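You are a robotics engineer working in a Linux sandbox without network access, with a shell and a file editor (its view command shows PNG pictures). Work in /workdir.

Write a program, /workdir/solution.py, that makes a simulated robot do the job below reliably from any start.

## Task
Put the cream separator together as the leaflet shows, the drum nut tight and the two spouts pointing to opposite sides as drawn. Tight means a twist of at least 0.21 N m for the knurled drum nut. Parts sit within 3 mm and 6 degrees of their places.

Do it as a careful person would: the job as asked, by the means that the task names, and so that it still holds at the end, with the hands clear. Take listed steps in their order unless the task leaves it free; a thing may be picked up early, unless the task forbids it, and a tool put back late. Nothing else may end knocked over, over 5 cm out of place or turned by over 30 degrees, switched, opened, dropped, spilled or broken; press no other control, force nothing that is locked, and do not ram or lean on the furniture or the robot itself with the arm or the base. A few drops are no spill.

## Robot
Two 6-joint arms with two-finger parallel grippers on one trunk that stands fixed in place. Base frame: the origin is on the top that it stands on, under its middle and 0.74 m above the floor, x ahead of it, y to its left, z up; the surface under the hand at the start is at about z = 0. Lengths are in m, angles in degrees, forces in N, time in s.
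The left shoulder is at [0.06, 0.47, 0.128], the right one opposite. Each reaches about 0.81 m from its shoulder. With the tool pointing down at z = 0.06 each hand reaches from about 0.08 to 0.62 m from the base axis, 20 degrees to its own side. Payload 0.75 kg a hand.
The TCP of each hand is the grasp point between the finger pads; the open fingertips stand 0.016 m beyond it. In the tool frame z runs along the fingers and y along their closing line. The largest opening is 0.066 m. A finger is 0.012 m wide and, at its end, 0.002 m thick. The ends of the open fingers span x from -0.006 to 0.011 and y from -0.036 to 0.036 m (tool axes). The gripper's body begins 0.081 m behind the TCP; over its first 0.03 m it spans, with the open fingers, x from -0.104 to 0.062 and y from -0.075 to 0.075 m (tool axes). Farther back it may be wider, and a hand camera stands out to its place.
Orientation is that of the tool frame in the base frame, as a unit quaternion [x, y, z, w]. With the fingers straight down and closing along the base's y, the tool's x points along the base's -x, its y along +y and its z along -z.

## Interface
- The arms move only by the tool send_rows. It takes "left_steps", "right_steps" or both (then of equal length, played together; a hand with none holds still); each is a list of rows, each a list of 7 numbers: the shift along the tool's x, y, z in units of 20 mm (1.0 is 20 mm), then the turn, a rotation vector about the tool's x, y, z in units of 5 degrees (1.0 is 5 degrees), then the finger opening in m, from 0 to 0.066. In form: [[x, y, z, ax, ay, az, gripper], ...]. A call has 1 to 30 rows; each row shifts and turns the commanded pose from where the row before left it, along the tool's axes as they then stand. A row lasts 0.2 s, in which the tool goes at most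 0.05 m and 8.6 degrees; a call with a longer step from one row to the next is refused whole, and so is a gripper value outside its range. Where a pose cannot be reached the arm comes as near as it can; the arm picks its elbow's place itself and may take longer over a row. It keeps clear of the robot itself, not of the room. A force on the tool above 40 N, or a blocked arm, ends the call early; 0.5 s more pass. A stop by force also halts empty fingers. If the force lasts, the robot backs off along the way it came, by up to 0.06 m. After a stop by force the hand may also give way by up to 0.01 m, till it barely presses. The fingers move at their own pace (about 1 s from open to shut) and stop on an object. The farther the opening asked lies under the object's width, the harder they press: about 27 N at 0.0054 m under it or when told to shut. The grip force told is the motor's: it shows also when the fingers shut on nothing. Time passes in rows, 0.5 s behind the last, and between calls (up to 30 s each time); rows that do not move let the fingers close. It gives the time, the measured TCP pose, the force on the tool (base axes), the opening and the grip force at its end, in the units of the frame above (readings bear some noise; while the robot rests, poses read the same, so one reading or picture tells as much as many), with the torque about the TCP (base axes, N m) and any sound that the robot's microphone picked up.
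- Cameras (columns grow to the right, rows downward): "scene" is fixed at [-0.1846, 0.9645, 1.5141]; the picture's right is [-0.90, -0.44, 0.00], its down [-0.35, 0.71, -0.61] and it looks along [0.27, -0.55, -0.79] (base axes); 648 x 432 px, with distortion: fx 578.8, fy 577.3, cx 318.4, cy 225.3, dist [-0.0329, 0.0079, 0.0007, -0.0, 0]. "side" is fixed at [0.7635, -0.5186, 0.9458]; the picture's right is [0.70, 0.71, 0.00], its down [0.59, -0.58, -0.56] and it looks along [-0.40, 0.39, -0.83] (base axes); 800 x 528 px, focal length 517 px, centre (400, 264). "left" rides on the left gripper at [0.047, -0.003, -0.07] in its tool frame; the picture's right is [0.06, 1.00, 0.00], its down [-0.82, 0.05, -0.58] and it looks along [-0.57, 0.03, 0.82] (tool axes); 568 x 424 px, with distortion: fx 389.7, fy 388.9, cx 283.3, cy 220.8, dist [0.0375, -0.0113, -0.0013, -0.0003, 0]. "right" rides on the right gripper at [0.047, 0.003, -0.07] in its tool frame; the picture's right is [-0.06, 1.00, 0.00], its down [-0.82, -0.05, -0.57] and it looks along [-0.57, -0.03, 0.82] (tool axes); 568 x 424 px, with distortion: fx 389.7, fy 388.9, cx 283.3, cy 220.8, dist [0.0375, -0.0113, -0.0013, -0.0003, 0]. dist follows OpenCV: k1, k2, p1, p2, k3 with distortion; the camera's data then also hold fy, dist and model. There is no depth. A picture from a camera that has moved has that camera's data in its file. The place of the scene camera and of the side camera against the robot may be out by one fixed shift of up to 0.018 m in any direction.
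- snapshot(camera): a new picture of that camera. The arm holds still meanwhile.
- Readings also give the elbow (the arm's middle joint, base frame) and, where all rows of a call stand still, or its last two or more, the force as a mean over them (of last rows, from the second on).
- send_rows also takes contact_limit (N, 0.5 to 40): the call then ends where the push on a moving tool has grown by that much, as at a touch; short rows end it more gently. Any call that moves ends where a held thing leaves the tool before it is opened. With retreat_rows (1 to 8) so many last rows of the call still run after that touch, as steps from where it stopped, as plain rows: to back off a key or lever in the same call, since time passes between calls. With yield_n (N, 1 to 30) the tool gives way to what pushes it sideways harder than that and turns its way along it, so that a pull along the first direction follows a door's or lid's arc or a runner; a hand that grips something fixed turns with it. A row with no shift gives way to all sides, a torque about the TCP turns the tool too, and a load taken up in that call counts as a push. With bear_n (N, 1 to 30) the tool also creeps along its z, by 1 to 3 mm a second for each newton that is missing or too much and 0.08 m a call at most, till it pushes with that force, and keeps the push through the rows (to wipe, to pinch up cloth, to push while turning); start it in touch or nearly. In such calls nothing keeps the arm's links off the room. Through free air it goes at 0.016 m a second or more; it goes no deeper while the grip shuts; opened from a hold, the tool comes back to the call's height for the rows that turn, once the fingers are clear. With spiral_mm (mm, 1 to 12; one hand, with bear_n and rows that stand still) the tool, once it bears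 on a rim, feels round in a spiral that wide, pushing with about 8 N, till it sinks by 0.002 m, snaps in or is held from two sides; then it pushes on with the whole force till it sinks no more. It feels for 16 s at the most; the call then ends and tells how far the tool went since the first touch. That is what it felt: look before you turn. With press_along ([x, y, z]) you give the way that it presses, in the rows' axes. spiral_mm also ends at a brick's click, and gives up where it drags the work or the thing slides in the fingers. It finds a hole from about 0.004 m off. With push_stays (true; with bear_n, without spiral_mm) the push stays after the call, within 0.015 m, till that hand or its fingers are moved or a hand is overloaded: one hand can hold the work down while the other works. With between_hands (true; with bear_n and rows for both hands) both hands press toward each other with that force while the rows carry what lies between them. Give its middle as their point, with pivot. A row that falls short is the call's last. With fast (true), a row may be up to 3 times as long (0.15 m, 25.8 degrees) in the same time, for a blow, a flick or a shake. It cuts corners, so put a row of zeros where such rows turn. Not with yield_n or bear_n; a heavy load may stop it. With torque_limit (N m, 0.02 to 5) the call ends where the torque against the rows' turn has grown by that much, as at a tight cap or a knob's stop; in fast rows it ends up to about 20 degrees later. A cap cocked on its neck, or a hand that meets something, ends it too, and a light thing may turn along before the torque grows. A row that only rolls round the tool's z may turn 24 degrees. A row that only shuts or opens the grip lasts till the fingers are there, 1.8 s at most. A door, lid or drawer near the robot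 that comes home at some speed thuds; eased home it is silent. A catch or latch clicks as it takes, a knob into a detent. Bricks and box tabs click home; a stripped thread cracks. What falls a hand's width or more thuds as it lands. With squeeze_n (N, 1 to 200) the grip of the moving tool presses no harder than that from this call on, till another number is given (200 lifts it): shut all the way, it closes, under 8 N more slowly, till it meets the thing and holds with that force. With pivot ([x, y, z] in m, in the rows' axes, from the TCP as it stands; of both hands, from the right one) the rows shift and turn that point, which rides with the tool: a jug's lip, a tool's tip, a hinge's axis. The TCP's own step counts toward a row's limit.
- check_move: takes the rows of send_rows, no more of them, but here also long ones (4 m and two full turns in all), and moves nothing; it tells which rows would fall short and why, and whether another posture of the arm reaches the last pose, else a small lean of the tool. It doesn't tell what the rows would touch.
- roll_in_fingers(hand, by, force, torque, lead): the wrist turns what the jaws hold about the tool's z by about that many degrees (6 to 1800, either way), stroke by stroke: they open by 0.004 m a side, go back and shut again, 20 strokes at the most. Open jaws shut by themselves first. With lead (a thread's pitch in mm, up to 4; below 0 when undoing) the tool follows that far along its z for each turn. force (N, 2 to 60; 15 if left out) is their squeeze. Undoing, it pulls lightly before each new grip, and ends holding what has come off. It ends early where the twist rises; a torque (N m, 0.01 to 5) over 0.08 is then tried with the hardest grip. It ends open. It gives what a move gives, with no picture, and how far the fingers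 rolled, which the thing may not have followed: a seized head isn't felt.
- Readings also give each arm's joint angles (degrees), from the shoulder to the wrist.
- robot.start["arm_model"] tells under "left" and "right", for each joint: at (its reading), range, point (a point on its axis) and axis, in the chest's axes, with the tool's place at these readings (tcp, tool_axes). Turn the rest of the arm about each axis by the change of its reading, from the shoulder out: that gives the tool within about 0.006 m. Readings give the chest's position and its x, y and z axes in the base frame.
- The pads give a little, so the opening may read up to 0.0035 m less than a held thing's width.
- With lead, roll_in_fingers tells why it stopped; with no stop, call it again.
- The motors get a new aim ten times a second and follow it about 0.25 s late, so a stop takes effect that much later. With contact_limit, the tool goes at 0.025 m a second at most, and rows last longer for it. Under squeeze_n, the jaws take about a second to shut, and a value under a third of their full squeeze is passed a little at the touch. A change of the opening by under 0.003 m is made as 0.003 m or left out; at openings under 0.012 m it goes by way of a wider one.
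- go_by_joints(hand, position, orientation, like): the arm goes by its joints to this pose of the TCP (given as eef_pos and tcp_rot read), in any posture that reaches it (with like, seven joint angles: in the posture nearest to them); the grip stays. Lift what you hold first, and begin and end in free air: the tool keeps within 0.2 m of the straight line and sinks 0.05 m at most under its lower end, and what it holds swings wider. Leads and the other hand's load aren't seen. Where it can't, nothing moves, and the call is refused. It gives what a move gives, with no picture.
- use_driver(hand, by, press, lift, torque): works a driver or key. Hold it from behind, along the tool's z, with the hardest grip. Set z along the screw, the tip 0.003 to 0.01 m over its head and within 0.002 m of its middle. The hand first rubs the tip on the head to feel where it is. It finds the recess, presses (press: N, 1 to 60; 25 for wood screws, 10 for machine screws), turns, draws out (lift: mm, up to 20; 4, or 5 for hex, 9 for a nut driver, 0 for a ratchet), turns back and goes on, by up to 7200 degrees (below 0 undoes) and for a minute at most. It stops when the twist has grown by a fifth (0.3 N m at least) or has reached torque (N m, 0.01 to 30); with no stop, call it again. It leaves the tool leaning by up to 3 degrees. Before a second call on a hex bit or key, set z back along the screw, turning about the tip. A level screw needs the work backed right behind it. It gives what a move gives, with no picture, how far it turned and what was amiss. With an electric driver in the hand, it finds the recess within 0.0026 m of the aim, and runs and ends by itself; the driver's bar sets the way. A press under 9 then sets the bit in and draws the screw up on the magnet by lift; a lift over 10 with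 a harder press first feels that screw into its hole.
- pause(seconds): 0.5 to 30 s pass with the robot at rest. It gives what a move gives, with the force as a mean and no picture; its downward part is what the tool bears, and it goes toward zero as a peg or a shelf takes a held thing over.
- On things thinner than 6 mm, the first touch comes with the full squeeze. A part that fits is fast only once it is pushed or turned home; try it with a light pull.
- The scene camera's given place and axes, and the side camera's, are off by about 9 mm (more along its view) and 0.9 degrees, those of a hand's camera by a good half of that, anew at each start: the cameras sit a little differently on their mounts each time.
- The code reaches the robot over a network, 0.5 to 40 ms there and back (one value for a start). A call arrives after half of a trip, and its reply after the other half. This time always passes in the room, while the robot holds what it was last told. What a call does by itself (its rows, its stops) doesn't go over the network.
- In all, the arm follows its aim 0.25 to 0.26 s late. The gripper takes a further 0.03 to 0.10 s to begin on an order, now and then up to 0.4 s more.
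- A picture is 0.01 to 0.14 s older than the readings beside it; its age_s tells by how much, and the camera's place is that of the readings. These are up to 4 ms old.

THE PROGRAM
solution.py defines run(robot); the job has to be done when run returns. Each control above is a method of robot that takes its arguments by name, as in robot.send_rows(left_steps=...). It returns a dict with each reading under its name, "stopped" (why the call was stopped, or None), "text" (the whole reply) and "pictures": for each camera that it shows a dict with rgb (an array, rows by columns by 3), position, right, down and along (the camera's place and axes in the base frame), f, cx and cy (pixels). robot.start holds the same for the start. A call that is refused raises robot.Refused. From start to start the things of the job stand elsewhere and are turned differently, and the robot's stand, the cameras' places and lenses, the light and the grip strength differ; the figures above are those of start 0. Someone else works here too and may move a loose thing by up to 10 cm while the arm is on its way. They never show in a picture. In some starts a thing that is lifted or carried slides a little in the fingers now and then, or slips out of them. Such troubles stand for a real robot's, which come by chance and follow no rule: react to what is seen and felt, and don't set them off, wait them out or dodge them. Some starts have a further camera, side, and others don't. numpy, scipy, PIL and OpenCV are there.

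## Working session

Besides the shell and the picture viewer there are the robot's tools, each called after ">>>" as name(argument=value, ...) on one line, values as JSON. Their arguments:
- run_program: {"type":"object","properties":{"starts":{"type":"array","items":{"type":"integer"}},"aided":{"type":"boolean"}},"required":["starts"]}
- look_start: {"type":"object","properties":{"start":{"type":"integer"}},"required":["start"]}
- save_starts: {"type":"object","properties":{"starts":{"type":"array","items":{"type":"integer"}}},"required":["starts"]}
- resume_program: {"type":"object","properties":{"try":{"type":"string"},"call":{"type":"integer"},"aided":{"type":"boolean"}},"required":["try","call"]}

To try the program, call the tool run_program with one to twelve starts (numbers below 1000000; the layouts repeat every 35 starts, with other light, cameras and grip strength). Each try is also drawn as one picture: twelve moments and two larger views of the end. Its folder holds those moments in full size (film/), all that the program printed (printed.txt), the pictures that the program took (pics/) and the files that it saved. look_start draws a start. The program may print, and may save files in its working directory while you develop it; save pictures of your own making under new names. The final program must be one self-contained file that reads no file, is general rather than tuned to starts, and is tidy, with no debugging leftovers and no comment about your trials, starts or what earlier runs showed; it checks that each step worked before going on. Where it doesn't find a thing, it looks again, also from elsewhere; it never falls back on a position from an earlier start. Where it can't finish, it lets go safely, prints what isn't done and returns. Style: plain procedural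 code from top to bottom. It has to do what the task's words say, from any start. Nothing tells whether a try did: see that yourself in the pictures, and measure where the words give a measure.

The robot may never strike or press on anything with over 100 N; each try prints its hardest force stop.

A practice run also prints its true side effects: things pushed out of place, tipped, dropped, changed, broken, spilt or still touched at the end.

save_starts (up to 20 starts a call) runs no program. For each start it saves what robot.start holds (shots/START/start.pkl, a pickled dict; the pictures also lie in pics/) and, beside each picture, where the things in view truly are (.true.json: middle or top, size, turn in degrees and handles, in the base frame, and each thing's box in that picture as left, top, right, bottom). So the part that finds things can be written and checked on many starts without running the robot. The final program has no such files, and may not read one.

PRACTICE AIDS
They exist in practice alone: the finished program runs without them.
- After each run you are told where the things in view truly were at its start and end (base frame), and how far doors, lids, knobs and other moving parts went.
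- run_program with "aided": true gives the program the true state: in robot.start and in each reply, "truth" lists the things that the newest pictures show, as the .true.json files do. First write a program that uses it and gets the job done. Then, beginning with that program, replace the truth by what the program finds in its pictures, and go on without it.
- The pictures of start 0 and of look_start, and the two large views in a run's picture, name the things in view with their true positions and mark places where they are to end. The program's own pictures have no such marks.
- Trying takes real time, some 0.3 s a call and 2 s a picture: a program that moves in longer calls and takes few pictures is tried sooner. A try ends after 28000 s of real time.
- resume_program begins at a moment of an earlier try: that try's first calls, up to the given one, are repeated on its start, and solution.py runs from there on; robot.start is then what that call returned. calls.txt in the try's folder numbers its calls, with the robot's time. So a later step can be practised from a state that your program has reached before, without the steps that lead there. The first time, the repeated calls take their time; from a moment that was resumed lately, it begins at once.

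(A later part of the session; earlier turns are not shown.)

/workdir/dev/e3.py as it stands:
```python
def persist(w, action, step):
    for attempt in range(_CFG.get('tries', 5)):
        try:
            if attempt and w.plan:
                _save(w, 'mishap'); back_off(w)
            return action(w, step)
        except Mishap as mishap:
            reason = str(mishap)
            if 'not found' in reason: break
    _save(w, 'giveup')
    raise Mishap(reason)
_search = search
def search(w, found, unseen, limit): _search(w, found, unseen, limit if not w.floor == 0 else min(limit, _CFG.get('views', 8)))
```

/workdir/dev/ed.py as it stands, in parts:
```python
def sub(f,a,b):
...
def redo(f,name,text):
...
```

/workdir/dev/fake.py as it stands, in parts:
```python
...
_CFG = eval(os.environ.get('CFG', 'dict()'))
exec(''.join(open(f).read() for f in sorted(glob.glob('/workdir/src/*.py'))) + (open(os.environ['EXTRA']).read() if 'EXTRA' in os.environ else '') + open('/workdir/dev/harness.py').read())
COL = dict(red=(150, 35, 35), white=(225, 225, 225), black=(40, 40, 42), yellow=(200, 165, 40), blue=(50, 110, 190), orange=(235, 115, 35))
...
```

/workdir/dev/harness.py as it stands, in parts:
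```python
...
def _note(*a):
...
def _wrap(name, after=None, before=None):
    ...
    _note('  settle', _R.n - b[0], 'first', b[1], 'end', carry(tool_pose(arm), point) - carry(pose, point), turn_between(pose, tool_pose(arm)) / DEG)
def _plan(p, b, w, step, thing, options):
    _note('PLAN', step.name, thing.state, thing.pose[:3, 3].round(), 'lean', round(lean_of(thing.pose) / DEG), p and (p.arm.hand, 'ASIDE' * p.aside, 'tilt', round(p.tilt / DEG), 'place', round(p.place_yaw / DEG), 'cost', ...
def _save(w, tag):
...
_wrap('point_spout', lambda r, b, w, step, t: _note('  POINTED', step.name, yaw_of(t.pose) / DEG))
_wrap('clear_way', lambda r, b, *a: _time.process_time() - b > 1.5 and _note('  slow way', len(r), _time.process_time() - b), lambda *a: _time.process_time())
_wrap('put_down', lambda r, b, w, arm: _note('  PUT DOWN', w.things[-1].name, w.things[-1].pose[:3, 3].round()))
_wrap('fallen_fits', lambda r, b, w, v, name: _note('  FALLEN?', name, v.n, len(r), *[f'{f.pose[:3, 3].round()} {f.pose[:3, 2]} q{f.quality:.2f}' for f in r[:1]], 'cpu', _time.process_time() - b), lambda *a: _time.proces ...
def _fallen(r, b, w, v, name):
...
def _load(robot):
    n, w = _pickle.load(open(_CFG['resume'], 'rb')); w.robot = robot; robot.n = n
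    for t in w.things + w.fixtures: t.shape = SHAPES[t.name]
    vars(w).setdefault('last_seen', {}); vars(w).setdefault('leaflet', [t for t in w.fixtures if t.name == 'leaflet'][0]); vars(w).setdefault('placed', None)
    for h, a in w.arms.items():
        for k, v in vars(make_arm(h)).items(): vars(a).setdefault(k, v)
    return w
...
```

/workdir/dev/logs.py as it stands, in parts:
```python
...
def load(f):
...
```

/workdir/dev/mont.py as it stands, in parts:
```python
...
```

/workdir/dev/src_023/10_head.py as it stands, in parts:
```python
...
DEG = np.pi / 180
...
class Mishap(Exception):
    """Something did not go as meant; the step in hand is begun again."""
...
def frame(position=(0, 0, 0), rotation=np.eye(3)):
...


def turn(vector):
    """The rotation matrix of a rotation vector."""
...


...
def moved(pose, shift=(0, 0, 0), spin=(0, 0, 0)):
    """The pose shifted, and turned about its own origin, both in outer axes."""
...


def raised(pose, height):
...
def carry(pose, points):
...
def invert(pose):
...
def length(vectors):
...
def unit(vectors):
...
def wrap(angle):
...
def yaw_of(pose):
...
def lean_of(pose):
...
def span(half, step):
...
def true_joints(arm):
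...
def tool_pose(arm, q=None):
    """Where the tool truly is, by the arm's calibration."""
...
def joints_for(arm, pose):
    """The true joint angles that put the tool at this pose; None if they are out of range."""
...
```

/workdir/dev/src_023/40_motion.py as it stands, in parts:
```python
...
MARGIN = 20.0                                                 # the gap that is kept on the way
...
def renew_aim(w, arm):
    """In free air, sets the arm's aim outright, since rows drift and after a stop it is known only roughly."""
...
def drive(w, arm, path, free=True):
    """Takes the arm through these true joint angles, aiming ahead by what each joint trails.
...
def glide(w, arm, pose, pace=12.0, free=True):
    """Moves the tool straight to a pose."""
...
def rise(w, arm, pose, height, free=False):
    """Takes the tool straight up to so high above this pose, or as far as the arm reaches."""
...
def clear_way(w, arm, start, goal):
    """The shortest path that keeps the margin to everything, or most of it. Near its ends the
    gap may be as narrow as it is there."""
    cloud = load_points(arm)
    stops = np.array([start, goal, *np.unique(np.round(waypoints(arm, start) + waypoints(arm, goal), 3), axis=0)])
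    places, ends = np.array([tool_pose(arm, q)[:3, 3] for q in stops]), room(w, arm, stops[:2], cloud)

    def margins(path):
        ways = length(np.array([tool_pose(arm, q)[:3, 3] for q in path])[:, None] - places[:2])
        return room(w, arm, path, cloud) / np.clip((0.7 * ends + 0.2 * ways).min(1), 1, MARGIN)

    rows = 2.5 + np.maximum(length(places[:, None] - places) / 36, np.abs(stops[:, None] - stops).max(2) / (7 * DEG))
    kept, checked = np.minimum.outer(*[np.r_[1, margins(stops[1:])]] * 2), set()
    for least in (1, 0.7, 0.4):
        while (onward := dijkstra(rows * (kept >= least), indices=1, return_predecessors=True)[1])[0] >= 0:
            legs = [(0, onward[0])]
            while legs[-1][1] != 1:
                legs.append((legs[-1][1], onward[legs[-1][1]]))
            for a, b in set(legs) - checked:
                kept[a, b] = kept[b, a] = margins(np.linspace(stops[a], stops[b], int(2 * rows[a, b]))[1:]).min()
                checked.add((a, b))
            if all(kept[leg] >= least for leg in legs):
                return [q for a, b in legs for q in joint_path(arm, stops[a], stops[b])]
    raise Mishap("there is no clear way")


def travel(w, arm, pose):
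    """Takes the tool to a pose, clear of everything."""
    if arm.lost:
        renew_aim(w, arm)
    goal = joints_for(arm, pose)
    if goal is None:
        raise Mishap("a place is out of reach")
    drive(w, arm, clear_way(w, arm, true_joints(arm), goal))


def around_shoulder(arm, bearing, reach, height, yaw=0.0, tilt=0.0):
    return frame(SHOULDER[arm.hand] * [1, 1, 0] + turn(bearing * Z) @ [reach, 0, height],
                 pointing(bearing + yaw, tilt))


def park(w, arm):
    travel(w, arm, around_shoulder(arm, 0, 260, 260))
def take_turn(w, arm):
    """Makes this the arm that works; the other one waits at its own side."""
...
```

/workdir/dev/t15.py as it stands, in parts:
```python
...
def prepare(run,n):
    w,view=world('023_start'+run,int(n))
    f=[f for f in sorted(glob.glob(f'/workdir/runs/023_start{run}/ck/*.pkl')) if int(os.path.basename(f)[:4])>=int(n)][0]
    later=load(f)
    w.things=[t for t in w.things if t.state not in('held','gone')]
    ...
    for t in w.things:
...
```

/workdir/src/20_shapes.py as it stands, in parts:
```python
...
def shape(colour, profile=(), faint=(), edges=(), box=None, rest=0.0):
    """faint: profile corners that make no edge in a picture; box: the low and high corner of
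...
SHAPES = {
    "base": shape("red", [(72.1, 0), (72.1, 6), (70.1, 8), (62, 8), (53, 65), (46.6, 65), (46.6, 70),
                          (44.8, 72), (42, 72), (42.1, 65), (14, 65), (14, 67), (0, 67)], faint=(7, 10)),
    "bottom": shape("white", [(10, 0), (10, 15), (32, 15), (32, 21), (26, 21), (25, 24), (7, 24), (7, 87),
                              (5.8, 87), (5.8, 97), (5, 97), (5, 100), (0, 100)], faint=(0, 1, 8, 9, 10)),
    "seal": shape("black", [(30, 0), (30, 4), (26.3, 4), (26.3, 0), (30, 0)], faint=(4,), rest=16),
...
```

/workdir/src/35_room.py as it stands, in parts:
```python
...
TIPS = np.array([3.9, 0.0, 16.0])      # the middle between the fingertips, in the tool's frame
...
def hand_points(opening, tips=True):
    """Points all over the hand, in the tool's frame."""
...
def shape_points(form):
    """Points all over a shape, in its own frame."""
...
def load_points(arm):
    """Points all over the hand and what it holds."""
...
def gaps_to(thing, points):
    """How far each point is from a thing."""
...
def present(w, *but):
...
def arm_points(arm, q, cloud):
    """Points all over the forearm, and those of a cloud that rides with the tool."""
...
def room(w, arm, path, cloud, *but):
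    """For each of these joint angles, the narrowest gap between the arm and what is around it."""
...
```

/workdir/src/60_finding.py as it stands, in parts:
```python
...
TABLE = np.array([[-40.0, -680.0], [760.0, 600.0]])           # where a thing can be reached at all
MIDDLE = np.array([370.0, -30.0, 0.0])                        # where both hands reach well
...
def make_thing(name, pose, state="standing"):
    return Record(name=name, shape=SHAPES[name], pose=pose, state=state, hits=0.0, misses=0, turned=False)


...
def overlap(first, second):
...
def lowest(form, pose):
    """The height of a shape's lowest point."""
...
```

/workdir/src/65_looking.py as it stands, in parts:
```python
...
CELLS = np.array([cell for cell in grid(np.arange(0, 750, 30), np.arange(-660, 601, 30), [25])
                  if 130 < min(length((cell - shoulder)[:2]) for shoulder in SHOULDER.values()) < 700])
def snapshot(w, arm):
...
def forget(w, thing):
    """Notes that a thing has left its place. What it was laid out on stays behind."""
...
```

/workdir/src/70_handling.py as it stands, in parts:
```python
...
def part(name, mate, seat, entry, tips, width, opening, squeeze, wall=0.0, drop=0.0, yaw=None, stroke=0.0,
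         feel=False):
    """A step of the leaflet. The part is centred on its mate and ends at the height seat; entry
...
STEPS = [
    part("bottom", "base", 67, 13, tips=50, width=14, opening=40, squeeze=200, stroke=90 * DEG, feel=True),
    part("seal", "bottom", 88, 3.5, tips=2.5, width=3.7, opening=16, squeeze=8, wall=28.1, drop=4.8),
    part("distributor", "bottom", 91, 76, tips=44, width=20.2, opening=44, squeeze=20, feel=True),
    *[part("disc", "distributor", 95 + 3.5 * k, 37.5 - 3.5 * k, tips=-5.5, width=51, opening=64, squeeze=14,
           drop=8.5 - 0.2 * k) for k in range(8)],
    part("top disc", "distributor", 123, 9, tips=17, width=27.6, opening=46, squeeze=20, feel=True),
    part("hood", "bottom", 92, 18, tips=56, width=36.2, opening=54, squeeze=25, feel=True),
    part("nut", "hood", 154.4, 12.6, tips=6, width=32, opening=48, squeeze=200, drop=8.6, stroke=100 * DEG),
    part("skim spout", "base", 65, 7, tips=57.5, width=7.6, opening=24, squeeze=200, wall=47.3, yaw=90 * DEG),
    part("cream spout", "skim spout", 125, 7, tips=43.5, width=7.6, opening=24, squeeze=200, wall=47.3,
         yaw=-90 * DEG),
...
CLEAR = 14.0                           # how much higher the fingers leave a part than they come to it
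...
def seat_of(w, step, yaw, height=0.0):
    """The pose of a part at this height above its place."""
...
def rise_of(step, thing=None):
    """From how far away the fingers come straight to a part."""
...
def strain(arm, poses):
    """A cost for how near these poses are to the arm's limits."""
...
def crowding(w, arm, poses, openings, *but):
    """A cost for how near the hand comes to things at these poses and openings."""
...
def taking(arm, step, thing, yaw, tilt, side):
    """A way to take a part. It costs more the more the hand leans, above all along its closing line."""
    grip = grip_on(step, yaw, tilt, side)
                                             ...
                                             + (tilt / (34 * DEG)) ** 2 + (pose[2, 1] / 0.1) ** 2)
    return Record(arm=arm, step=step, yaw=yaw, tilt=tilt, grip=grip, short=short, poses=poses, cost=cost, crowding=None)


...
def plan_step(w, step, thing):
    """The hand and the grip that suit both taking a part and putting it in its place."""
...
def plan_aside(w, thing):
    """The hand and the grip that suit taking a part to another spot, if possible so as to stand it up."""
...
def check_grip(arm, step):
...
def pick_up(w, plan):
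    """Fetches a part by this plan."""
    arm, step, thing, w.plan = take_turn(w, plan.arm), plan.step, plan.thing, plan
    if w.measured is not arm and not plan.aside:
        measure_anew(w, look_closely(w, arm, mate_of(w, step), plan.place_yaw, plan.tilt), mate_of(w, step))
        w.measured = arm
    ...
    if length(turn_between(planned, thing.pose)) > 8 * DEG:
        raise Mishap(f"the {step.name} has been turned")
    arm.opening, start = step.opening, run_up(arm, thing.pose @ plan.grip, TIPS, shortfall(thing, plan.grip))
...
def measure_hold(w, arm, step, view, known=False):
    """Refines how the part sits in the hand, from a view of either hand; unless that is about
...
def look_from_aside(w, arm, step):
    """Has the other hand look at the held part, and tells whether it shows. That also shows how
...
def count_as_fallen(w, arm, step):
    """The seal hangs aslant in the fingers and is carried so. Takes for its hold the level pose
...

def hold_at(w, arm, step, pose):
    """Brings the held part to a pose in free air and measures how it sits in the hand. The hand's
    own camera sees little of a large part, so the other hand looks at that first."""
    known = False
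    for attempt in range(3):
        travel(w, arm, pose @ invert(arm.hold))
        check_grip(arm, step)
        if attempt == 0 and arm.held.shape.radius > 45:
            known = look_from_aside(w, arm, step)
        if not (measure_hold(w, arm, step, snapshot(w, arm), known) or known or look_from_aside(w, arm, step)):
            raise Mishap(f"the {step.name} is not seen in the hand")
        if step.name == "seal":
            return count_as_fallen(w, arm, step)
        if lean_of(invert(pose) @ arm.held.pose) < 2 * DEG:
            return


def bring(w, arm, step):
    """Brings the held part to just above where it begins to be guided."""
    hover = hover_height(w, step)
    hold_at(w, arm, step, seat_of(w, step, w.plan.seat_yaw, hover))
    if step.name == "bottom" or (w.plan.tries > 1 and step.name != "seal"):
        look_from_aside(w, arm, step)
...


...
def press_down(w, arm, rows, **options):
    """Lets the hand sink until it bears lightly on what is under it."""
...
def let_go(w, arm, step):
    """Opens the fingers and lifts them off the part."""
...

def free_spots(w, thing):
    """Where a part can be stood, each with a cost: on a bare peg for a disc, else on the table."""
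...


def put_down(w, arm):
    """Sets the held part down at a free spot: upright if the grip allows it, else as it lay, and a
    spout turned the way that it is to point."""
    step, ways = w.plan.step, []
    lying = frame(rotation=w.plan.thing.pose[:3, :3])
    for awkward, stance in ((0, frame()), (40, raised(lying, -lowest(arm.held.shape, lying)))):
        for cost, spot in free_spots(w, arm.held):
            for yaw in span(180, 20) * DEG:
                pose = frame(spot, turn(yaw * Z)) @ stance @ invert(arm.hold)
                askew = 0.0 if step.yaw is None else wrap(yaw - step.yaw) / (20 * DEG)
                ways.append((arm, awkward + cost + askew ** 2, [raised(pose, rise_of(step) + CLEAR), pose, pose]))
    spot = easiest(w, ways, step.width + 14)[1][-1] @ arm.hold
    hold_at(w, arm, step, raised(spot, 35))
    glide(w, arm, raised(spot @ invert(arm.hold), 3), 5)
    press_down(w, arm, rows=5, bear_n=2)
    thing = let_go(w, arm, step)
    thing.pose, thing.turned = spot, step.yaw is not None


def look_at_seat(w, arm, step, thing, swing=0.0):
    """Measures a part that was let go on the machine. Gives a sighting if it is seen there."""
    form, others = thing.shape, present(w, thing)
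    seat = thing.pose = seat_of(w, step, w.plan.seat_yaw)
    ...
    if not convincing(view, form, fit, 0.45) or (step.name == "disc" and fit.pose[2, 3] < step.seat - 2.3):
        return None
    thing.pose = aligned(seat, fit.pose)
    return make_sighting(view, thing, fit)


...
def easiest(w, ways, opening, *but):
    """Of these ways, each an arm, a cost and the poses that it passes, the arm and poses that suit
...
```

```bash
cd /workdir && cat dev/ed.py && python - <<'EOF'
import sys; sys.path.insert(0,'dev')
from ed import *
H='src/70_handling.py'
redo(H,'extent','''def free_gaps(w, places):
    """How far these places on the table are from all that stands or lies there, the rack included."""
    free = np.ones(((TABLE[1] - TABLE[0]) / 4).astype(int)[::-1], np.uint8)
    for thing in present(w, w.working.held) + w.fixtures:
        hull = cv2.convexHull(((carry(thing.pose, shape_points(thing.shape))[:, :2] - TABLE[0]) / 4).astype(np.int32))
        on_rack = thing.name == "peg" or ("disc" in thing.name and thing.state == "standing")
        cv2.polylines(cv2.fillConvexPoly(free, hull, 0), [hull], True, 0, 20 if on_rack or thing.name == "seal" else 1)
    columns, rows = np.clip((places[..., :2] - TABLE[0]) / 4, 0, np.array(free.shape[::-1]) - 1).astype(int).T
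    return 4 * cv2.distanceTransform(free, cv2.DIST_L2, 5)[rows, columns].T
''')
redo(H,'free_spots','''def free_spots(w, thing, stances):
    """For each of these stances, the best spots to leave a part, each with a cost: on the table or,
    for an upright disc, on a bare peg."""
    spots = CELLS[(CELLS[:, 0] < w.leaflet.pose[0, 3] - 60) & (length(CELLS - MIDDLE) < 360)] * [1, 1, 0]
    points = shape_points(thing.shape)
    points = np.vstack([points[::len(points) // 60 + 1], points[-8:]])
    gaps = free_gaps(w, np.array([carry(stance, points) + spots[:, None] for stance in stances])).min(2)
    costs = (40 / np.maximum(gaps, 1)) ** 2 + (length(spots - MIDDLE) / 150) ** 2 + 30 * ("disc" in thing.name)
    pegs = [(0.0, peg.pose[:3, 3] + Z * thing.shape.rest) for peg in w.fixtures if "disc" in thing.name
            and peg.name == "peg" and not any(overlap(peg, other) for other in present(w, thing))]
    return [[(cost[index], spots[index]) for index in np.argsort(cost)[:20] if gap[index] > 8]
            + pegs * (stance[2, 2] > 0.999) for stance, cost, gap in zip(stances, costs, gaps)]


def release_stances(arm):
    """How the held part can be let go over the table, each with a cost: upright, leaning so little
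    that it rights itself, or at least less than before. The hand stays clear of the table."""
    form, found = arm.held.shape, []
    tipping = np.arctan2(form.profile[0, 0], 0.45 * form.height)
    for lean in span(180, 8) * DEG:
        stance = frame(rotation=turn(lean * unit(arm.hold[1, :3] * [1, 1, 0])))
        stance = raised(stance, -lowest(form, stance))
        tool = stance @ invert(arm.hold)
        fall = max(4 - carry(tool, hand_points(arm.width + 14, False))[:, 2].min(), -carry(tool, TIPS)[2], 0)
        if tool[2, 2] < -0.35 and fall < 25:
            cost = 0 if lean == 0 else 12 + 10 * abs(lean) / tipping if abs(lean) < 0.85 * tipping else 60 + 9 * abs(lean)
            found.append((cost + fall ** 2 / (5 if lean else 1), raised(stance, fall), fall))
    return found
''')
redo(H,'put_down','''def put_down(w, arm):
    """Sets the held part down at a free spot, a spout turned the way that it is to point. Unless
    it is left upright, it has to be found anew."""
    step, ways, yaws = w.plan.step, [], span(170, 20) * DEG
    for awkward, stance, fall in release_stances(arm):
        stances = [frame(rotation=turn(yaw * Z)) @ stance for yaw in yaws]
        for yaw, turned, spots in zip(yaws, stances, free_spots(w, arm.held, stances)):
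            askew = 0.0 if step.yaw is None else min(abs(wrap(yaw - step.yaw)) / (20 * DEG), 4)
            for cost, spot in spots:
                pose = moved(turned, spot - Z * fall * (spot[2] > 0)) @ invert(arm.hold)
                ways.append((arm, awkward + cost + askew ** 2, [raised(pose, rise_of(step) + CLEAR), pose, pose]))
    spot = easiest(w, ways, step.width + 14)[1][-1] @ arm.hold
    seen = hold_at(w, arm, step, raised(spot, 35))
    glide(w, arm, raised(spot @ invert(arm.hold), 3), 5)
    stands = lean_of(spot) < DEG and lowest(arm.held.shape, spot) in (0, arm.held.shape.rest)
    if lowest(arm.held.shape, spot) < 2 or stands:
        press_down(w, arm, rows=5, bear_n=2)
    thing = let_go(w, arm, step)
    thing.pose, thing.turned = spot, step.yaw is not None
    if not (stands and seen):
        forget(w, thing)
''')
EOF
grep -n "def easiest" -A 14 src/70_handling.py
```

```text
def sub(f,a,b):
    f='/workdir/'+f; s=open(f).read(); assert s.count(a)==1,(f,s.count(a),a); open(f,'w').write(s.replace(a,b))
def redo(f,name,text):
    import re
    f='/workdir/'+f; s=open(f).read(); m=re.search(r'^def '+name+r'\(.*?(?=^\S|\Z)',s[:],re.S|re.M)
    a=s.index('def '+name+'(') if s.startswith('def '+name+'(') else s.index('\ndef '+name+'(')+1
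    m=re.search(r'\n\n\n(?=\S)',s[a:]); b=a+m.start() if m else len(s.rstrip('\n'))
    open(f,'w').write(s[:a]+text.strip('\n')+s[b:] if text.strip() else s[:a-3]+s[b:])
610:def easiest(w, ways, opening, *but):
611-    """Of these ways, each an arm, a cost and the poses that it passes, the arm and poses that suit
612-    best. The last pose is the one that touches a part."""
613-    best = (np.inf, None, None)
614-    for arm, cost, poses in ways:
615-        cost += strain(arm, poses)
616-        if cost < best[0]:
617-            best = min(best, (cost + crowding(w, arm, poses[:-1], [opening], *but), arm, poses), key=lambda way: way[0])
618-    if best[1] is None:
619-        raise Mishap("a part cannot be put right")
620-    return take_turn(w, best[1]), best[2]
621-
622-
623-def push_to_middle(w, step, thing):
624-    """Pushes the seal off the step that it rides on, with the slanted back of a finger."""
```

```bash
cd /workdir && python - <<'EOF'
import sys; sys.path.insert(0,'dev')
from ed import *
H='src/70_handling.py'
redo(H,'free_spots','''def free_spots(w, thing, stances):
    """The best poses in which to leave a part in one of these stances, each with its cost: on the
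    table or, for a disc, on a bare peg."""
    spots = CELLS[(CELLS[:, 0] < w.leaflet.pose[0, 3] - 60) & (length(CELLS - MIDDLE) < 360)] * [1, 1, 0]
    points, yaws, found = shape_points(thing.shape), span(170, 20) * DEG, []
    points = np.vstack([points[::len(points) // 60 + 1], points[:8]])
    for awkward, stance in stances:
        poses = [frame(rotation=turn(yaw * Z)) @ stance for yaw in yaws]
        gaps = free_gaps(w, np.array([carry(pose, points) + spots[:, None] for pose in poses])).min(2)
        for pose, gap in zip(poses, gaps):
            costs = awkward + (40 / np.maximum(gap, 1)) ** 2 + (length(spots - MIDDLE) / 150) ** 2
            found += [(costs[index], moved(pose, spots[index])) for index in np.argsort(costs)[:20] if gap[index] > 8]
    for peg in w.fixtures if "disc" in thing.name else []:
        if peg.name == "peg" and not any(overlap(peg, other) for other in present(w, thing)):
            found += [(0.0, moved(peg.pose, Z * thing.shape.rest, yaw * Z)) for yaw in yaws]
    return found
''')
redo(H,'release_stances','''def release_stances(arm):
    """How the held part can be let go over the table, each with a cost: upright, leaning so little
    that it rights itself, or at least less than before. The hand stays clear of the table."""
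    form, found = arm.held.shape, []
    tipping = 0.85 * np.arctan2(form.profile[0, 0], 0.45 * form.height)
    for lean in span(176, 8) * DEG:
        stance = frame(rotation=turn(lean * unit(arm.hold[1, :3] * [1, 1, 0])))
        stance = raised(stance, -lowest(form, stance))
        tool = stance @ invert(arm.hold)
        fall = max(4 - carry(tool, hand_points(arm.width + 14, False))[:, 2].min(), -carry(tool, TIPS)[2], 0)
        cost = 0 if lean == 0 else 12 + 10 * abs(lean) / tipping if abs(lean) < tipping else 60 + 9 * abs(lean)
        if tool[2, 2] < -0.35 and fall < 25:
            found.append((cost + fall ** 2 / 3, raised(stance, fall)))
    return found
''')
redo(H,'put_down','''def put_down(w, arm):
    """Sets the held part down at a free spot, a spout turned the way that it is to point. Unless
    it is left upright, it has to be found anew."""
    step, ways = w.plan.step, []
    for cost, spot in free_spots(w, arm.held, release_stances(arm)):
        askew = 0.0 if step.yaw is None else min(abs(wrap(yaw_of(spot) - step.yaw)) / (20 * DEG), 4)
        pose = spot @ invert(arm.hold)
        ways.append((arm, cost + askew ** 2, [raised(pose, rise_of(step) + CLEAR), pose, pose]))
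    spot = easiest(w, ways, step.width + 14)[1][-1] @ arm.hold
    stands = hold_at(w, arm, step, raised(spot, 35)) and lean_of(spot) < DEG and spot[2, 3] < arm.held.shape.rest + 7
    glide(w, arm, raised(spot @ invert(arm.hold), 3), 5)
    if stands:
        press_down(w, arm, rows=5, bear_n=2)
    thing = let_go(w, arm, step)
    thing.pose, thing.turned = spot, step.yaw is not None
    if not stands:
        forget(w, thing)
''')
redo(H,'easiest','''def easiest(w, ways, opening, *but):
    """Of these ways, each an arm, a cost and the poses that it passes, the arm and poses that suit
    best. The last pose is the one that touches a part."""
    best = (np.inf, None, None)
    for arm, cost, poses in sorted(ways, key=lambda way: way[1]):
        if cost < best[0]:
            cost += strain(arm, poses)
        if cost < best[0]:
            best = min(best, (cost + crowding(w, arm, poses[:-1], [opening], *but), arm, poses), key=lambda way: way[0])
    if best[1] is None:
        raise Mishap("a part cannot be put right")
    return take_turn(w, best[1]), best[2]
''')
redo(H,'hold_at','''def hold_at(w, arm, step, pose):
    """Brings the held part to a pose in free air and measures how it sits in the hand. The hand's
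    own camera sees little of a large part, so the other hand looks at that first. Tells whether
    the part shows."""
    known = False
    for attempt in range(3):
        travel(w, arm, pose @ invert(arm.hold))
        check_grip(arm, step)
        if attempt == 0 and arm.held.shape.radius > 45:
            known = look_from_aside(w, arm, step)
        if not (measure_hold(w, arm, step, snapshot(w, arm), known) or known or look_from_aside(w, arm, step)):
            return False
        if step.name == "seal":
            count_as_fallen(w, arm, step)
        if step.name == "seal" or lean_of(invert(pose) @ arm.held.pose) < 2 * DEG:
            break
    return True
''')
sub(H,'''    hold_at(w, arm, step, seat_of(w, step, w.plan.seat_yaw, hover))
''','''    if not hold_at(w, arm, step, seat_of(w, step, w.plan.seat_yaw, hover)):
        raise Mishap(f"the {step.name} is not seen in the hand")
''')
sub(H,'''    """A way to take a part. It costs more the more the hand leans, above all along its closing line."""''',
'''    """A way to take a part. It costs more the more the hand leans, above all along its closing line,
    and if it is like one that has failed."""''')
sub(H,'''    return Record(arm=arm, step=step, yaw=yaw, tilt=tilt, grip=grip, short=short,''','''    cost += 8 * sum(arm is other and np.abs(pose - old)[:3, :3].max() < 0.4 for other, old in thing.tried)
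    return Record(arm=arm, step=step, yaw=yaw, tilt=tilt, grip=grip, short=short,''')
sub(H,'''plan.step, plan.thing, plan
''','''plan.step, plan.thing, plan
    thing.tried.append((arm, thing.pose @ plan.grip))
''')
sub(H,'''        raise Mishap(f"the {step.name} has been turned")''','''        thing.tried.clear()
        raise Mishap(f"the {step.name} has been turned")''')
sub('src/60_finding.py','hits=0.0, misses=0, turned=False)','hits=0.0, misses=0, turned=False, tried=[])')
M='src/40_motion.py'
sub(M,'''    """The shortest path that keeps the margin to everything, or most of it. Near its ends the
    gap may be as narrow as it is there."""''','''    """The shortest path that keeps the margin to everything, or most of it, if there is one. Near
    its ends the gap may be as narrow as it is there."""''')
sub(M,'''    raise Mishap("there is no clear way")
''','''    return None
''')
redo(M,'travel','''def travel(w, arm, pose):
    """Takes the tool to a pose, clear of everything. Where it is hemmed in, it first goes straight up."""
    if arm.lost:
        renew_aim(w, arm)
    goal = joints_for(arm, pose)
    if goal is None:
        raise Mishap("a place is out of reach")
    for _ in range(4):
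        path = clear_way(w, arm, true_joints(arm), goal)
        if path:
            return drive(w, arm, path)
        if room(w, arm, [true_joints(arm)], load_points(arm))[0] > MARGIN:
            break
        rise(w, arm, tool_pose(arm), 35)
    raise Mishap("there is no clear way")
''')
D='dev/harness.py'
sub(D,"def _plan(p, b, w, step, thing, options):\n    _note('PLAN', step.name,","def _plan(p, b, w, thing, options):\n    _note('PLAN', thing.name,")
sub(D,"_note('  slow way', len(r),","_note('  slow way', r and len(r),")
sub(D,"_wrap('put_down', lambda r, b, w, arm: _note('  PUT DOWN', w.things[-1].name, w.things[-1].pose[:3, 3].round()))","_wrap('put_down', lambda r, b, w, arm: _note('  PUT DOWN', b.name, b.state, b.pose[:3, 3].round(), 'lean', round(lean_of(b.pose) / DEG)), lambda w, arm: arm.held)")
sub(D,"lambda r, b, w, v, name: _note('  FALLEN?'","lambda r, b, w, v, name, *a: _note('  FALLEN?'")
sub(D,"for t in w.things + w.fixtures: t.shape = SHAPES[t.name]","for t in w.things + w.fixtures: t.shape = SHAPES[t.name]; vars(t).setdefault('tried', [])")
EOF
cat dev/t19.py; cat dev/logs.py | head -60; ls runs | tail -30
```

```text
"""why no clear way"""
import sys; sys.path.insert(0,'/workdir/dev')
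from logs import *
for run,n in (('48',239),('51',130),('52',131)):
    f=[f for f in sorted(glob.glob(f'/workdir/runs/023_start{run}/ck/*mishap.pkl')) if int(os.path.basename(f)[:4])>=n][0]; w=load(f); arm=w.working
    print(run,f[-16:],arm.hand,arm.held and arm.held.name,tool_pose(arm)[:3,3],(true_joints(arm)/DEG).round(), 'plan',w.plan.step.name,w.plan.thing.pose[:3,3],w.plan.cost)
    pts=arm_points(arm,true_joints(arm),load_points(arm)); print('  ',[(t.name,round(float(gaps_to(t,pts).min()),1)) for t in present(w,arm.held)+w.fixtures if gaps_to(t,pts).min()<20], pts[:,2].min())
    if arm.held:
        step=w.plan.step; q=joints_for(arm,seat_of(w,step,w.plan.seat_yaw,0)@invert(arm.hold)) if step.name!='bowl' and 'spout' not in step.name else None
import sys; sys.path.insert(0,'/workdir'); sys.path.insert(0,'/workdir/dev')
import glob,pickle
exec(''.join(open(f).read() for f in sorted(glob.glob('/workdir/src/*.py'))))
np.set_printoptions(precision=2,suppress=True,linewidth=220)
def trace(f):
    L=pickle.load(open(f+'/log.pkl','rb')); cmd={}; out=[]
    for l in L:
        a=l['args']
        if l['r'] is None: continue
        if l['name']=='go_by_joints':
            h=a['hand']; cmd[h]=frame(np.array(a['position'])*1000,Rotation.from_quat(a['orientation']).as_matrix()); out.append(dict(n=l['n'],h=h,aims=[unchain(h,cmd[h])],q=read_joints(l['r'],h),r=l['r'],args=a))
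        if l['name']=='send_rows':
            for h in HANDS:
                if h+'_steps' in a:
                    aims=[]
                    for r in a[h+'_steps']:
                        cmd[h]=cmd.get(h,read_pose(L[0]['r'],h))@frame(np.array(r[:3])*20,turn(np.array(r[3:6])*5*DEG)); aims.append(unchain(h,cmd[h]))
                    out.append(dict(n=l['n'],h=h,aims=aims,q=read_joints(l['r'],h),r=l['r'],args=a))
    return out
import json,os,time
from mont import mont
def picture(f):
    j=json.load(open(f[:-4]+'.json')); j['rgb']=cv2.imread(f)[:,:,::-1].copy(); return j
def draw(view,fits=(),scale=1,mask=True):
    im=cv2.resize(view.rgb[:,:,::-1],None,fx=scale,fy=scale,interpolation=cv2.INTER_CUBIC)
    if mask:
        cs,_=cv2.findContours(view.covered,cv2.RETR_LIST,cv2.CHAIN_APPROX_NONE); cv2.polylines(im,[(c*scale).astype(np.int32) for c in cs],True,(255,0,255))
    for f in fits:
        px,label=f[0],f[1]; col=f[2] if len(f)>2 else (0,255,0)
        for p in px:
            u=((p+.5)*scale).astype(int)
            if 0<=u[0]<im.shape[1] and 0<=u[1]<im.shape[0]: im[u[1],u[0]]=col
        if len(px) and label: u=tuple((px.mean(0)*scale).astype(int).tolist()); cv2.putText(im,label,(u[0]-30,u[1]),0,.45,(0,0,0),3); cv2.putText(im,label,(u[0]-30,u[1]),0,.45,(0,255,255),1)
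    return im
def load(f):
    n,w=pickle.load(open(f,'rb'))
    for t in w.things + w.fixtures: t.shape = SHAPES[t.name]
    vars(w).setdefault('last_seen', {}); vars(w).setdefault('leaflet', [t for t in w.fixtures if t.name == 'leaflet'][0])
    return w
def revive(v,*runs):
    f=[f for f in (f'/workdir/runs/{run}/vw/{v.n:04d}.png' for run in runs) if os.path.exists(f)][0]
    v.rgb=cv2.imread(f)[:,:,::-1].copy(); v.light=v.directions=v.colours=None
    v.covered=finger_cover(v,Record(mount=v.arm.mount,width=getattr(v,'width',66))); return v
def zoom(view,items,scale=3,box=None):
    im=cv2.resize(view.rgb[:,:,::-1],None,fx=scale,fy=scale,interpolation=cv2.INTER_CUBIC)
    im=(255*(im/255.)**0.7).astype(np.uint8)
    for px,col in items:
        for p in px: cv2.circle(im,tuple((((p+.5)*scale-.5)*16).round().astype(int).tolist()),20,col,-1,cv2.LINE_AA,4)
    if box is None:
        a=np.vstack([px for px,_ in items]); box=np.r_[np.maximum(a.min(0)-25,0),a.max(0)+25]
    b=(np.array(box)*scale).astype(int); return im[b[1]:b[3],b[0]:b[2]]
020_start21
020_start22
020_start23
020_start24
020_start26
021_start17
022_start27
022_start28
022_start29
022_start31
022_start32
022_start33
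022_start34
022_start36
022_start37
022_start38
022_start39
022_start40
023_start43
023_start44
023_start45
023_start46
023_start47
023_start48
023_start49
023_start50
023_start51
023_start52
023_start63
023_start71
```

```bash
cd /workdir && python - <<'EOF'
import sys; sys.path.insert(0,'dev')
from ed import *
sub('dev/logs.py',"t.shape = SHAPES[t.name]\n","t.shape = SHAPES[t.name]; vars(t).setdefault('tried', [])\n")
EOF
cat > dev/t20.py <<'EOF'
"""plans for the loose things of the drop practice"""
import sys; sys.path.insert(0,'/workdir/dev')
import logs; from logs import *
logs.mate_of = lambda w, step: w.base
logs.hover_height = lambda w, step: max({'bottom': 80, 'seal': 167, 'distributor': 167, 'disc': 167, 'top disc': 167, 'hood': 167, 'nut': 167, 'skim spout': 168, 'cream spout': 168, 'chamber': 178, 'float': 190, 'bowl': 209, 'tap': 231}[step.name] - step.seat, step.entry) + 22
def put(w,arm,step):
    ways=[]; st=release_stances(arm)
    for cost, spot in free_spots(w, arm.held, st):
        askew = 0.0 if step.yaw is None else min(abs(wrap(yaw_of(spot) - step.yaw)) / (20 * DEG), 4)
        pose = spot @ invert(arm.hold)
        ways.append((arm, cost + askew ** 2, [raised(pose, rise_of(step) + CLEAR), pose, pose]))
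    w.working=arm
    try: p=easiest(w, ways, step.width + 14)[1][-1]; s=p@arm.hold; return f'put {s[:3,3].round()} lean {lean_of(s)/DEG:.0f} hand {180-lean_of(p)/DEG:.0f} low {lowest(arm.held.shape,s):.0f} ({len(st)} stances {len(ways)} ways)'
    except Mishap: return f'NO PUT ({len(st)} stances {len(ways)} ways)'
for run in sys.argv[1:]:
    seen=[]
    for f in sorted(glob.glob(f'/workdir/runs/023_start{run}/ck/*.pkl')):
        w=load(f)
        if w.working.held:
            if 'mishap' in f or 'end' in f:
                key=(w.working.held.name,'held')
                if key in seen: continue
                seen.append(key); t=time.process_time(); print(run,f[-16:],'HELD',w.working.held.name,put(w,w.working,w.plan.step),f'{time.process_time()-t:.1f}s')
            continue
        for th in present(w):
            key=(th.name,tuple((th.pose[:3,3]/15).round()))
            if th.state!='loose' or key in seen: continue
            seen.append(key); step=next(s for s in STEPS if s.name==th.name); t=time.process_time()
            if step.yaw is not None: th.turned=True
            p=plan_step(w,step,th) or plan_aside(w,th)
            s=f'{run} {f[-16:]} {th.name} {th.pose[:3,3].round()} lean {lean_of(th.pose)/DEG:.0f} low {lowest(th.shape,th.pose):.0f} -> '
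            if not p: print(s,'NO PLAN',f'{time.process_time()-t:.1f}s'); continue
            s+=f'{p.arm.hand} {"aside" if p.aside else "direct"} tilt {p.tilt/DEG:.0f} w {p.step.width} cost {p.cost:.0f} {time.process_time()-t:.1f}s '
            if p.aside:
                t=time.process_time(); arm=p.arm; st=th.state; th.state='gone'; arm.held=make_thing(th.name,th.pose.copy(),'held'); arm.hold=invert(p.grip); arm.width=p.step.width
                s+=put(w,arm,p.step)+f' {time.process_time()-t:.1f}s'; arm.held=None; th.state=st
            print(s)
EOF
(python dev/t20.py 43 44 45 46 47 48 > /tmp/a.txt 2>&1 &) ; python dev/t20.py 49 50 51 52 63 71 > /tmp/b.txt 2>&1; sleep 20; cat /tmp/a.txt /tmp/b.txt | cut -c1-220
```

```text
43 /ck/0069_end.pkl HELD disc put [367. 202.  21.] lean 0 hand 5 low 21 (16 stances 5457 ways) 0.8s
44 k/0121_drop3.pkl disc [296. 229.  20.] lean 154 low 1 -> left aside tilt 140 w 51 cost 32 1.2s put [240. 120.  25.] lean 88 hand 52 low -0 (16 stances 5457 ways) 1.2s
44 /0213_mishap.pkl skim spout [ 366. -203.   50.] lean 90 low -1 -> right direct tilt 49 w 7.6 cost 8 0.3s 
44 /0280_mishap.pkl HELD disc put [370. 128.  21.] lean 0 hand 35 low 21 (16 stances 5491 ways) 0.9s
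45 k/0077_drop3.pkl disc [323.  33.  15.] lean 180 low -0 -> left aside tilt -126 w 51 cost 32 2.4s put [300.  30.  25.] lean 80 hand 46 low -0 (16 stances 5457 ways) 1.2s
45 k/0114_drop1.pkl seal [180.  60.   0.] lean 0 low 0 -> right direct tilt 0 w 3.7 cost 3 1.2s 
45 /0186_mishap.pkl HELD tap put [390.  60.   0.] lean 0 hand 63 low -0 (17 stances 5780 ways) 1.0s
46 k/0089_drop2.pkl distributor [402. 240.  33.] lean 106 low 8 ->  NO PLAN 3.1s
46 /0261_mishap.pkl HELD cream spout put [ 420. -180.   -0.] lean 0 hand 28 low -0 (18 stances 6120 ways) 0.9s
46 /0269_mishap.pkl cream spout [421. -19. 192.] lean 0 low 192 -> right direct tilt 28 w 7.6 cost 2 0.3s 
46 /0338_mishap.pkl disc [362. 342.  21.] lean 0 low 21 -> left aside tilt -7 w 51 cost 1 2.2s put [362. 342.  21.] lean 0 hand 7 low 21 (16 stances 5457 ways) 0.8s
47 /0120_drop11.pkl top disc [452. 227.  33.] lean 169 low 8 -> left aside tilt 126 w 51 cost 30 1.9s put [180.  90.  24.] lean 72 hand 54 low 0 (16 stances 5457 ways) 1.2s
47 /0254_mishap.pkl HELD bottom put [420.  30.   5.] lean 32 hand 52 low -0 (18 stances 6120 ways) 0.9s
48 /0062_mishap.pkl HELD bottom put [270.   0.   0.] lean 0 hand 14 low 0 (16 stances 5440 ways) 0.7s
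48 /0239_mishap.pkl HELD bowl put [  60. -180.    0.] lean 0 hand 21 low 0 (18 stances 5400 ways) 0.8s
48 k/0311_drop3.pkl disc [364. 174.  21.] lean 0 low 21 -> left direct tilt 35 w 51 cost 5 0.4s 
49 /0136_drop19.pkl tap [360.  60.  -0.] lean 0 low -0 -> right direct tilt 35 w 22 cost 2 0.2s 
49 /0174_mishap.pkl HELD disc put [210.  90.   1.] lean 0 hand 0 low 1 (16 stances 5440 ways) 1.2s
50 /0074_mishap.pkl HELD cream spout put [ 330. -210.    0.] lean 0 hand 0 low 0 (17 stances 5770 ways) 0.9s
51 k/0099_drop3.pkl disc [351. 184.  21.] lean 0 low 21 -> left direct tilt 35 w 51 cost 5 0.3s 
51 /0130_mishap.pkl HELD cream spout put [ 420. -240.    0.] lean 0 hand 7 low 0 (17 stances 5780 ways) 0.9s
52 /0078_drop12.pkl hood [421. 189.  62.] lean 180 low 0 -> left aside tilt -140 w 3.8 cost 31 2.8s put [240. 180.  35.] lean 96 hand 44 low 0 (17 stances 5780 ways) 1.1s
52 /0239_mishap.pkl distributor [300. 150.  -0.] lean 0 low -0 -> left direct tilt 21 w 20.2 cost 1 0.2s 
63 /0060_drop19.pkl tap [ 523. -103.    6.] lean 85 low 0 ->  NO PLAN 2.8s
63 k/0259_drop1.pkl seal [119. -90.   0.] lean 0 low 0 -> right direct tilt 0 w 3.7 cost 3 1.3s 
```

```bash
cd /workdir && python - <<'EOF'
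import sys; sys.path.insert(0,'dev')
from ed import *
sub('src/70_handling.py',"else 60 + 9 * abs(lean)","else 30 + 45 * abs(lean)")
EOF
cat > /tmp/q.py <<'EOF'
import sys; sys.path.insert(0,'/workdir/dev')
import logs; from logs import *
for f,name in (('/workdir/runs/023_start46/ck/0089_drop2.pkl','distributor'),('/workdir/runs/023_start63/ck/0060_drop19.pkl','tap')):
    w=load(f); th=[t for t in present(w) if t.name==name and t.state=='loose'][0]
    print(name, th.pose[:3,3], th.pose[:3,2], 'leaflet', w.leaflet.pose[:3,3])
    opts=[]
    logs.cheapest_plan=lambda w,t,o: opts.extend(o)
    plan_aside(w,th)
    opts=sorted([o for o in opts if np.isfinite(o[0].cost)],key=lambda o:o[0].cost)
    print(len(opts))
    for p,_ in opts[:12]:
        step,(pose,away)=p.step,p.poses
        fingers = carry(pose, hand_points(step.opening, False)); closed = carry(pose, hand_points(step.width + 4))
        pts=np.vstack([arm_points(p.arm,joints_for(p.arm,q),hand_points(step.opening,False)) for q in p.poses])
        print(p.arm.hand,round(p.yaw/DEG),round(p.tilt/DEG),round(p.cost,1),'short',round(p.short,1),'self',gaps_to(th,fingers).min(),gaps_to(th,closed).min(),'floor',pts[:,2].min().round(1),[(t.name,round(float(gaps_to(t,pts).min()),1)) for t in present(w,th)+w.fixtures if gaps_to(t,pts).min()<6])
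EOF
python /tmp/q.py
```

```text
distributor [401.77 240.32  32.53] [-0.89 -0.37 -0.27] leaflet [612. -18.   0.]
492
left -160 56 5.8 short 0 self 14.196899 2.0 floor -2.3 [('disc', 0.0), ('bottom', 0.0), ('disc', 3.5)]
left -160 63 5.9 short 0 self 14.59845 2.0 floor 15.4 [('disc', 0.0), ('bottom', 0.0), ('disc', 2.8)]
left -160 49 6.0 short 0 self 14.295349 2.0 floor -19.6 [('disc', 0.0), ('bottom', 0.0), ('disc', 3.3)]
left -160 70 6.1 short 0 self 14.5 2.0 floor 21.1 [('disc', 0.0), ('bottom', 0.0), ('disc', 2.1)]
left -160 42 6.3 short 0 self 14.393799 2.0 floor -36.4 [('disc', 0.0), ('bottom', 0.0), ('disc', 3.6)]
left -160 77 6.6 short 0 self 14.5 2.0 floor 22.6 [('disc', 0.0), ('bottom', 0.0), ('disc', 1.4)]
left -160 35 6.7 short 0 self 13.992249 2.0 floor -52.4 [('disc', 0.0), ('bottom', 0.0), ('disc', 3.5)]
left 20 -70 6.7 short 0 self 15.0 2.0 floor 22.3 [('disc', 0.0), ('bottom', 0.0), ('disc', 1.8)]
left 20 -63 6.7 short 0 self 14.5 2.0 floor 21.0 [('disc', 0.0), ('bottom', 0.0), ('disc', 2.5)]
left 20 -77 6.9 short 0 self 15.0 2.0 floor 23.5 [('disc', 0.0), ('bottom', 4.0), ('disc', 0.5)]
left 20 -56 6.9 short 0 self 14.5 2.0 floor 19.6 [('disc', 0.0), ('bottom', 0.0), ('disc', 3.6)]
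left 20 -49 7.2 short 0 self 14.5 2.0 floor 12.8 [('disc', 0.0), ('bottom', 0.0), ('disc', 3.5)]
tap [ 523.41 -103.42    6.19] [-0.5   0.86  0.08] leaflet [600. -72.   0.]
340
left -70 -49 3.9 short 0 self 13.189148 2.0 floor 13.1 [('base', 0.0), ('distributor', 0.0)]
left -70 -56 4.2 short 0 self 13.090698 2.0 floor 14.5 [('base', 0.0), ('distributor', 0.0)]
left -60 -49 4.3 short 0 self 13.189148 2.0 floor 12.6 [('base', 0.0), ('distributor', 0.0)]
left -70 -42 4.3 short 0 self 12.590698 2.0 floor 11.7 [('base', 0.0), ('distributor', 0.0)]
left -60 -42 4.4 short 0 self 12.590698 2.0 floor 11.2 [('base', 0.0), ('distributor', 0.0)]
left -60 -56 5.0 short 0 self 13.090698 2.0 floor 14.0 [('base', 0.0), ('distributor', 0.0)]
left 110 49 5.7 short 0 self 12.984498 2.0 floor 11.9 [('base', 0.0), ('distributor', 0.0)]
left 120 42 5.8 short 0 self 12.886047 2.0 floor 4.3 [('base', 0.0), ('distributor', 0.0)]
left 120 49 5.9 short 0 self 12.984498 2.0 floor 11.4 [('base', 0.0), ('distributor', 0.0)]
left -60 -35 6.0 short 0 self 12.590698 2.0 floor 9.8 [('base', 0.0), ('distributor', 0.0)]
left 110 42 6.1 short 0 self 12.886047 2.0 floor 4.8 [('base', 0.0), ('distributor', 0.0)]
left 120 56 6.3 short 0 self 13.0 2.0 floor 13.0 [('base', 0.0), ('distributor', 0.0)]
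```

```bash
cd /workdir && for r in 021_start17 022_start29 022_start39 020_start21; do echo $r; grep CHECKPOINT runs/$r/notes.txt | grep -E 'done|survey|end' | awk '{printf "%s:%s(%s,t%s) ", $4,$7,$1,$2}'; echo; done; ls runs | cut -d_ -f1 | uniq -c | tr '\n' ' '
(EXTRA=/workdir/dev/e3.py CFG="dict(tries=8)" python dev/fake.py 0 > /tmp/f0.txt 2>&1 &); (DROPS="{'tap':85,'disc':180,'hood':180,'nut':90,'bottom':75}" EXTRA=/workdir/dev/e3.py CFG="dict(tries=10,only=[0,1,2,3,12,13,17,19])" python dev/fake.py 16 > /tmp/f16.txt 2>&1 &)
```

```text
021_start17
end:03:11:37(337,t620) 
022_start29
survey:04:03:52(40,t80) done1:04:06:18(66,t128) done2:04:09:27(87,t172) done3:04:12:23(112,t218) done4:04:15:29(136,t263) done5:04:18:47(159,t304) done6:04:21:25(179,t338) done7:04:23:52(200,t376) done8:04:25:52(219,t409) done9:04:28:12(241,t448) done10:04:30:49(263,t488) done11:04:32:50(278,t516) done12:04:43:29(301,t553) done13:04:48:16(321,t587) done14:06:32:14(502,t909) done15:06:35:40(521,t949) done16:06:39:02(543,t990) done17:06:41:28(560,t1023) done18:06:43:22(576,t1051) done19:06:46:03(596,t1089) done20:06:49:08(618,t1129) end:06:50:12(625,t1153) 
022_start39
survey:04:03:20(42,t82) done1:04:06:15(69,t134) done2:04:08:30(85,t165) done3:04:10:56(108,t201) done4:04:14:22(135,t252) done5:04:19:55(158,t303) done6:04:22:41(180,t342) done7:04:24:45(198,t373) done8:04:27:16(218,t405) done9:04:29:18(235,t437) done10:04:31:55(253,t469) done11:04:34:40(269,t500) done12:04:38:05(291,t537) done13:04:44:07(314,t575) done14:06:25:03(488,t867) done15:06:28:17(507,t908) done16:06:32:32(532,t949) done17:06:35:35(551,t984) done18:06:37:59(569,t1015) done19:06:45:37(607,t1087) done20:06:49:16(629,t1132) end:06:50:14(636,t1156) 
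020_start21
survey:22:31:26(64,t115) done1:22:33:19(87,t161) done2:22:34:27(104,t188) done3:22:35:51(122,t221) done4:22:37:10(142,t253) done5:22:38:46(161,t289) done6:22:40:29(180,t321) end:22:40:36(181,t325) 
      1 002       1 004       1 005       4 006       3 007       6 008       1 009       1 010       1 011       1 012       1 013       1 014       1 015       2 016       4 017       1 018       8 019      12 020       1 021      12 022      12 023 
```

```bash
cd /workdir && sleep 420; cat /tmp/f0.txt /tmp/f16.txt; for k in 0 16; do echo == $k; grep -E 'MISHAP|FAKE|FALLEN |PUT|PLAN|Error|SURVEY' /tmp/fake$k/notes.txt | sed -E 's/ +/ /g' | cut -c1-150; done
```

```text
The cream separator is put together.
calls 457 t 774.6 cpu 124 steps 20
0 closest (0.0, 427)
Stopped, since the bottom is not found. Not done: bottom, seal, distributor, disc, hood, nut, float, tap.
calls 87 t 132.3 cpu 55 steps 0
16 closest (7.3, 65)
== 0
46 78 SURVEY 18 missing [] base [410. -21.] h0.4|skim spout [ 410. -201.] h2.2 yaw -96|float [525. 38.] h3.1|bowl [ 559. -478.] h2.5|tap [ 534. -118.]
46 78 PLAN bottom standing [ 163. -176. 0.] lean 0 ('right', '', 'tilt', 28, 'place', 52, 'cost', 2.3) cpu 0.05
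73 125 PLAN seal standing [247. 18. 16.] lean 0 ('right', '', 'tilt', 49, 'place', 32, 'cost', 14.9) cpu 1.04
87 148 PLAN distributor standing [ 261. -110. 0.] lean 0 ('right', '', 'tilt', 28, 'place', 52, 'cost', 4.9) cpu 0.68
106 175 PLAN disc standing [351. 238. 21.] lean 0 ('left', '', 'tilt', 28, 'place', -55, 'cost', 4.7) cpu 0.38
128 212 PLAN disc standing [364. 318. 21.] lean 0 ('left', '', 'tilt', 28, 'place', -54, 'cost', 4.3) cpu 0.38
147 242 PLAN disc standing [378. 396. 21.] lean 0 ('left', '', 'tilt', 28, 'place', -54, 'cost', 4.2) cpu 0.34
165 270 PLAN disc standing [429. 224. 21.] lean 0 ('left', '', 'tilt', 28, 'place', -54, 'cost', 4.1) cpu 0.43
184 301 PLAN disc standing [443. 303. 21.] lean 0 ('left', '', 'tilt', 28, 'place', -55, 'cost', 4.1) cpu 0.41
201 328 PLAN disc standing [457. 382. 21.] lean 0 ('left', '', 'tilt', 28, 'place', -55, 'cost', 4.0) cpu 0.37
217 354 PLAN disc standing [522. 289. 21.] lean 0 ('left', '', 'tilt', 28, 'place', -55, 'cost', 4.1) cpu 0.39
233 380 PLAN disc standing [537. 367. 21.] lean 0 ('left', '', 'tilt', 28, 'place', -55, 'cost', 3.6) cpu 0.38
249 406 PLAN top disc standing [508. 210. 21.] lean 0 ('left', '', 'tilt', 28, 'place', -55, 'cost', 3.4) cpu 0.23
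265 430 PLAN hood standing [350. 113. 0.] lean 0 ('right', '', 'tilt', 28, 'place', 52, 'cost', 3.5) cpu 0.24
285 462 PLAN nut standing [197. -90. 0.] lean 0 ('right', '', 'tilt', 28, 'place', 52, 'cost', 4.8) cpu 0.31
327 535 PLAN skim spout standing [ 409. -201. 0.] lean 0 ('right', '', 'tilt', 21, 'place', 92, 'cost', 19.2) cpu 0.45
351 582 PLAN cream spout standing [ 263. -435. 0.] lean 0 ('right', '', 'tilt', 21, 'place', 12, 'cost', 2.0) cpu 0.09
370 615 PLAN chamber standing [ 78. -301. 0.] lean 0 ('right', '', 'tilt', 21, 'place', 22, 'cost', 1.9) cpu 0.14
389 646 PLAN float standing [525. 38. 0.] lean 0 ('left', '', 'tilt', 35, 'place', -55, 'cost', 5.1) cpu 0.36
410 681 PLAN bowl standing [ 558. -479. 0.] lean 0 ('right', '', 'tilt', 28, 'place', 12, 'cost', 2.4) cpu 0.06
432 723 PLAN tap standing [ 534. -119. 0.] lean 0 ('right', '', 'tilt', 42, 'place', 52, 'cost', 4.4) cpu 0.14
== 16
56 86 SURVEY 23 missing [] base [412. -72.] h1.5|holder [ 561. -298.] h2.4|cream spout [ 435. -197.] h3.4 yaw -104|float [ 638. -349.] h1.7|nut [ 530.
56 86 PLAN bottom standing [116. -29. 0.] lean 0 ('right', '', 'tilt', 14, 'place', 49, 'cost', 1.1) cpu 0.08
66 102 FAKE DROP bottom [208.43 43.23 27.03] [-0.15 0.95 0.26]
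66 103 MISHAP the held thing left the tool
86 131 MISHAP the bottom is not found
86 131 MISHAP the bottom is not found
```

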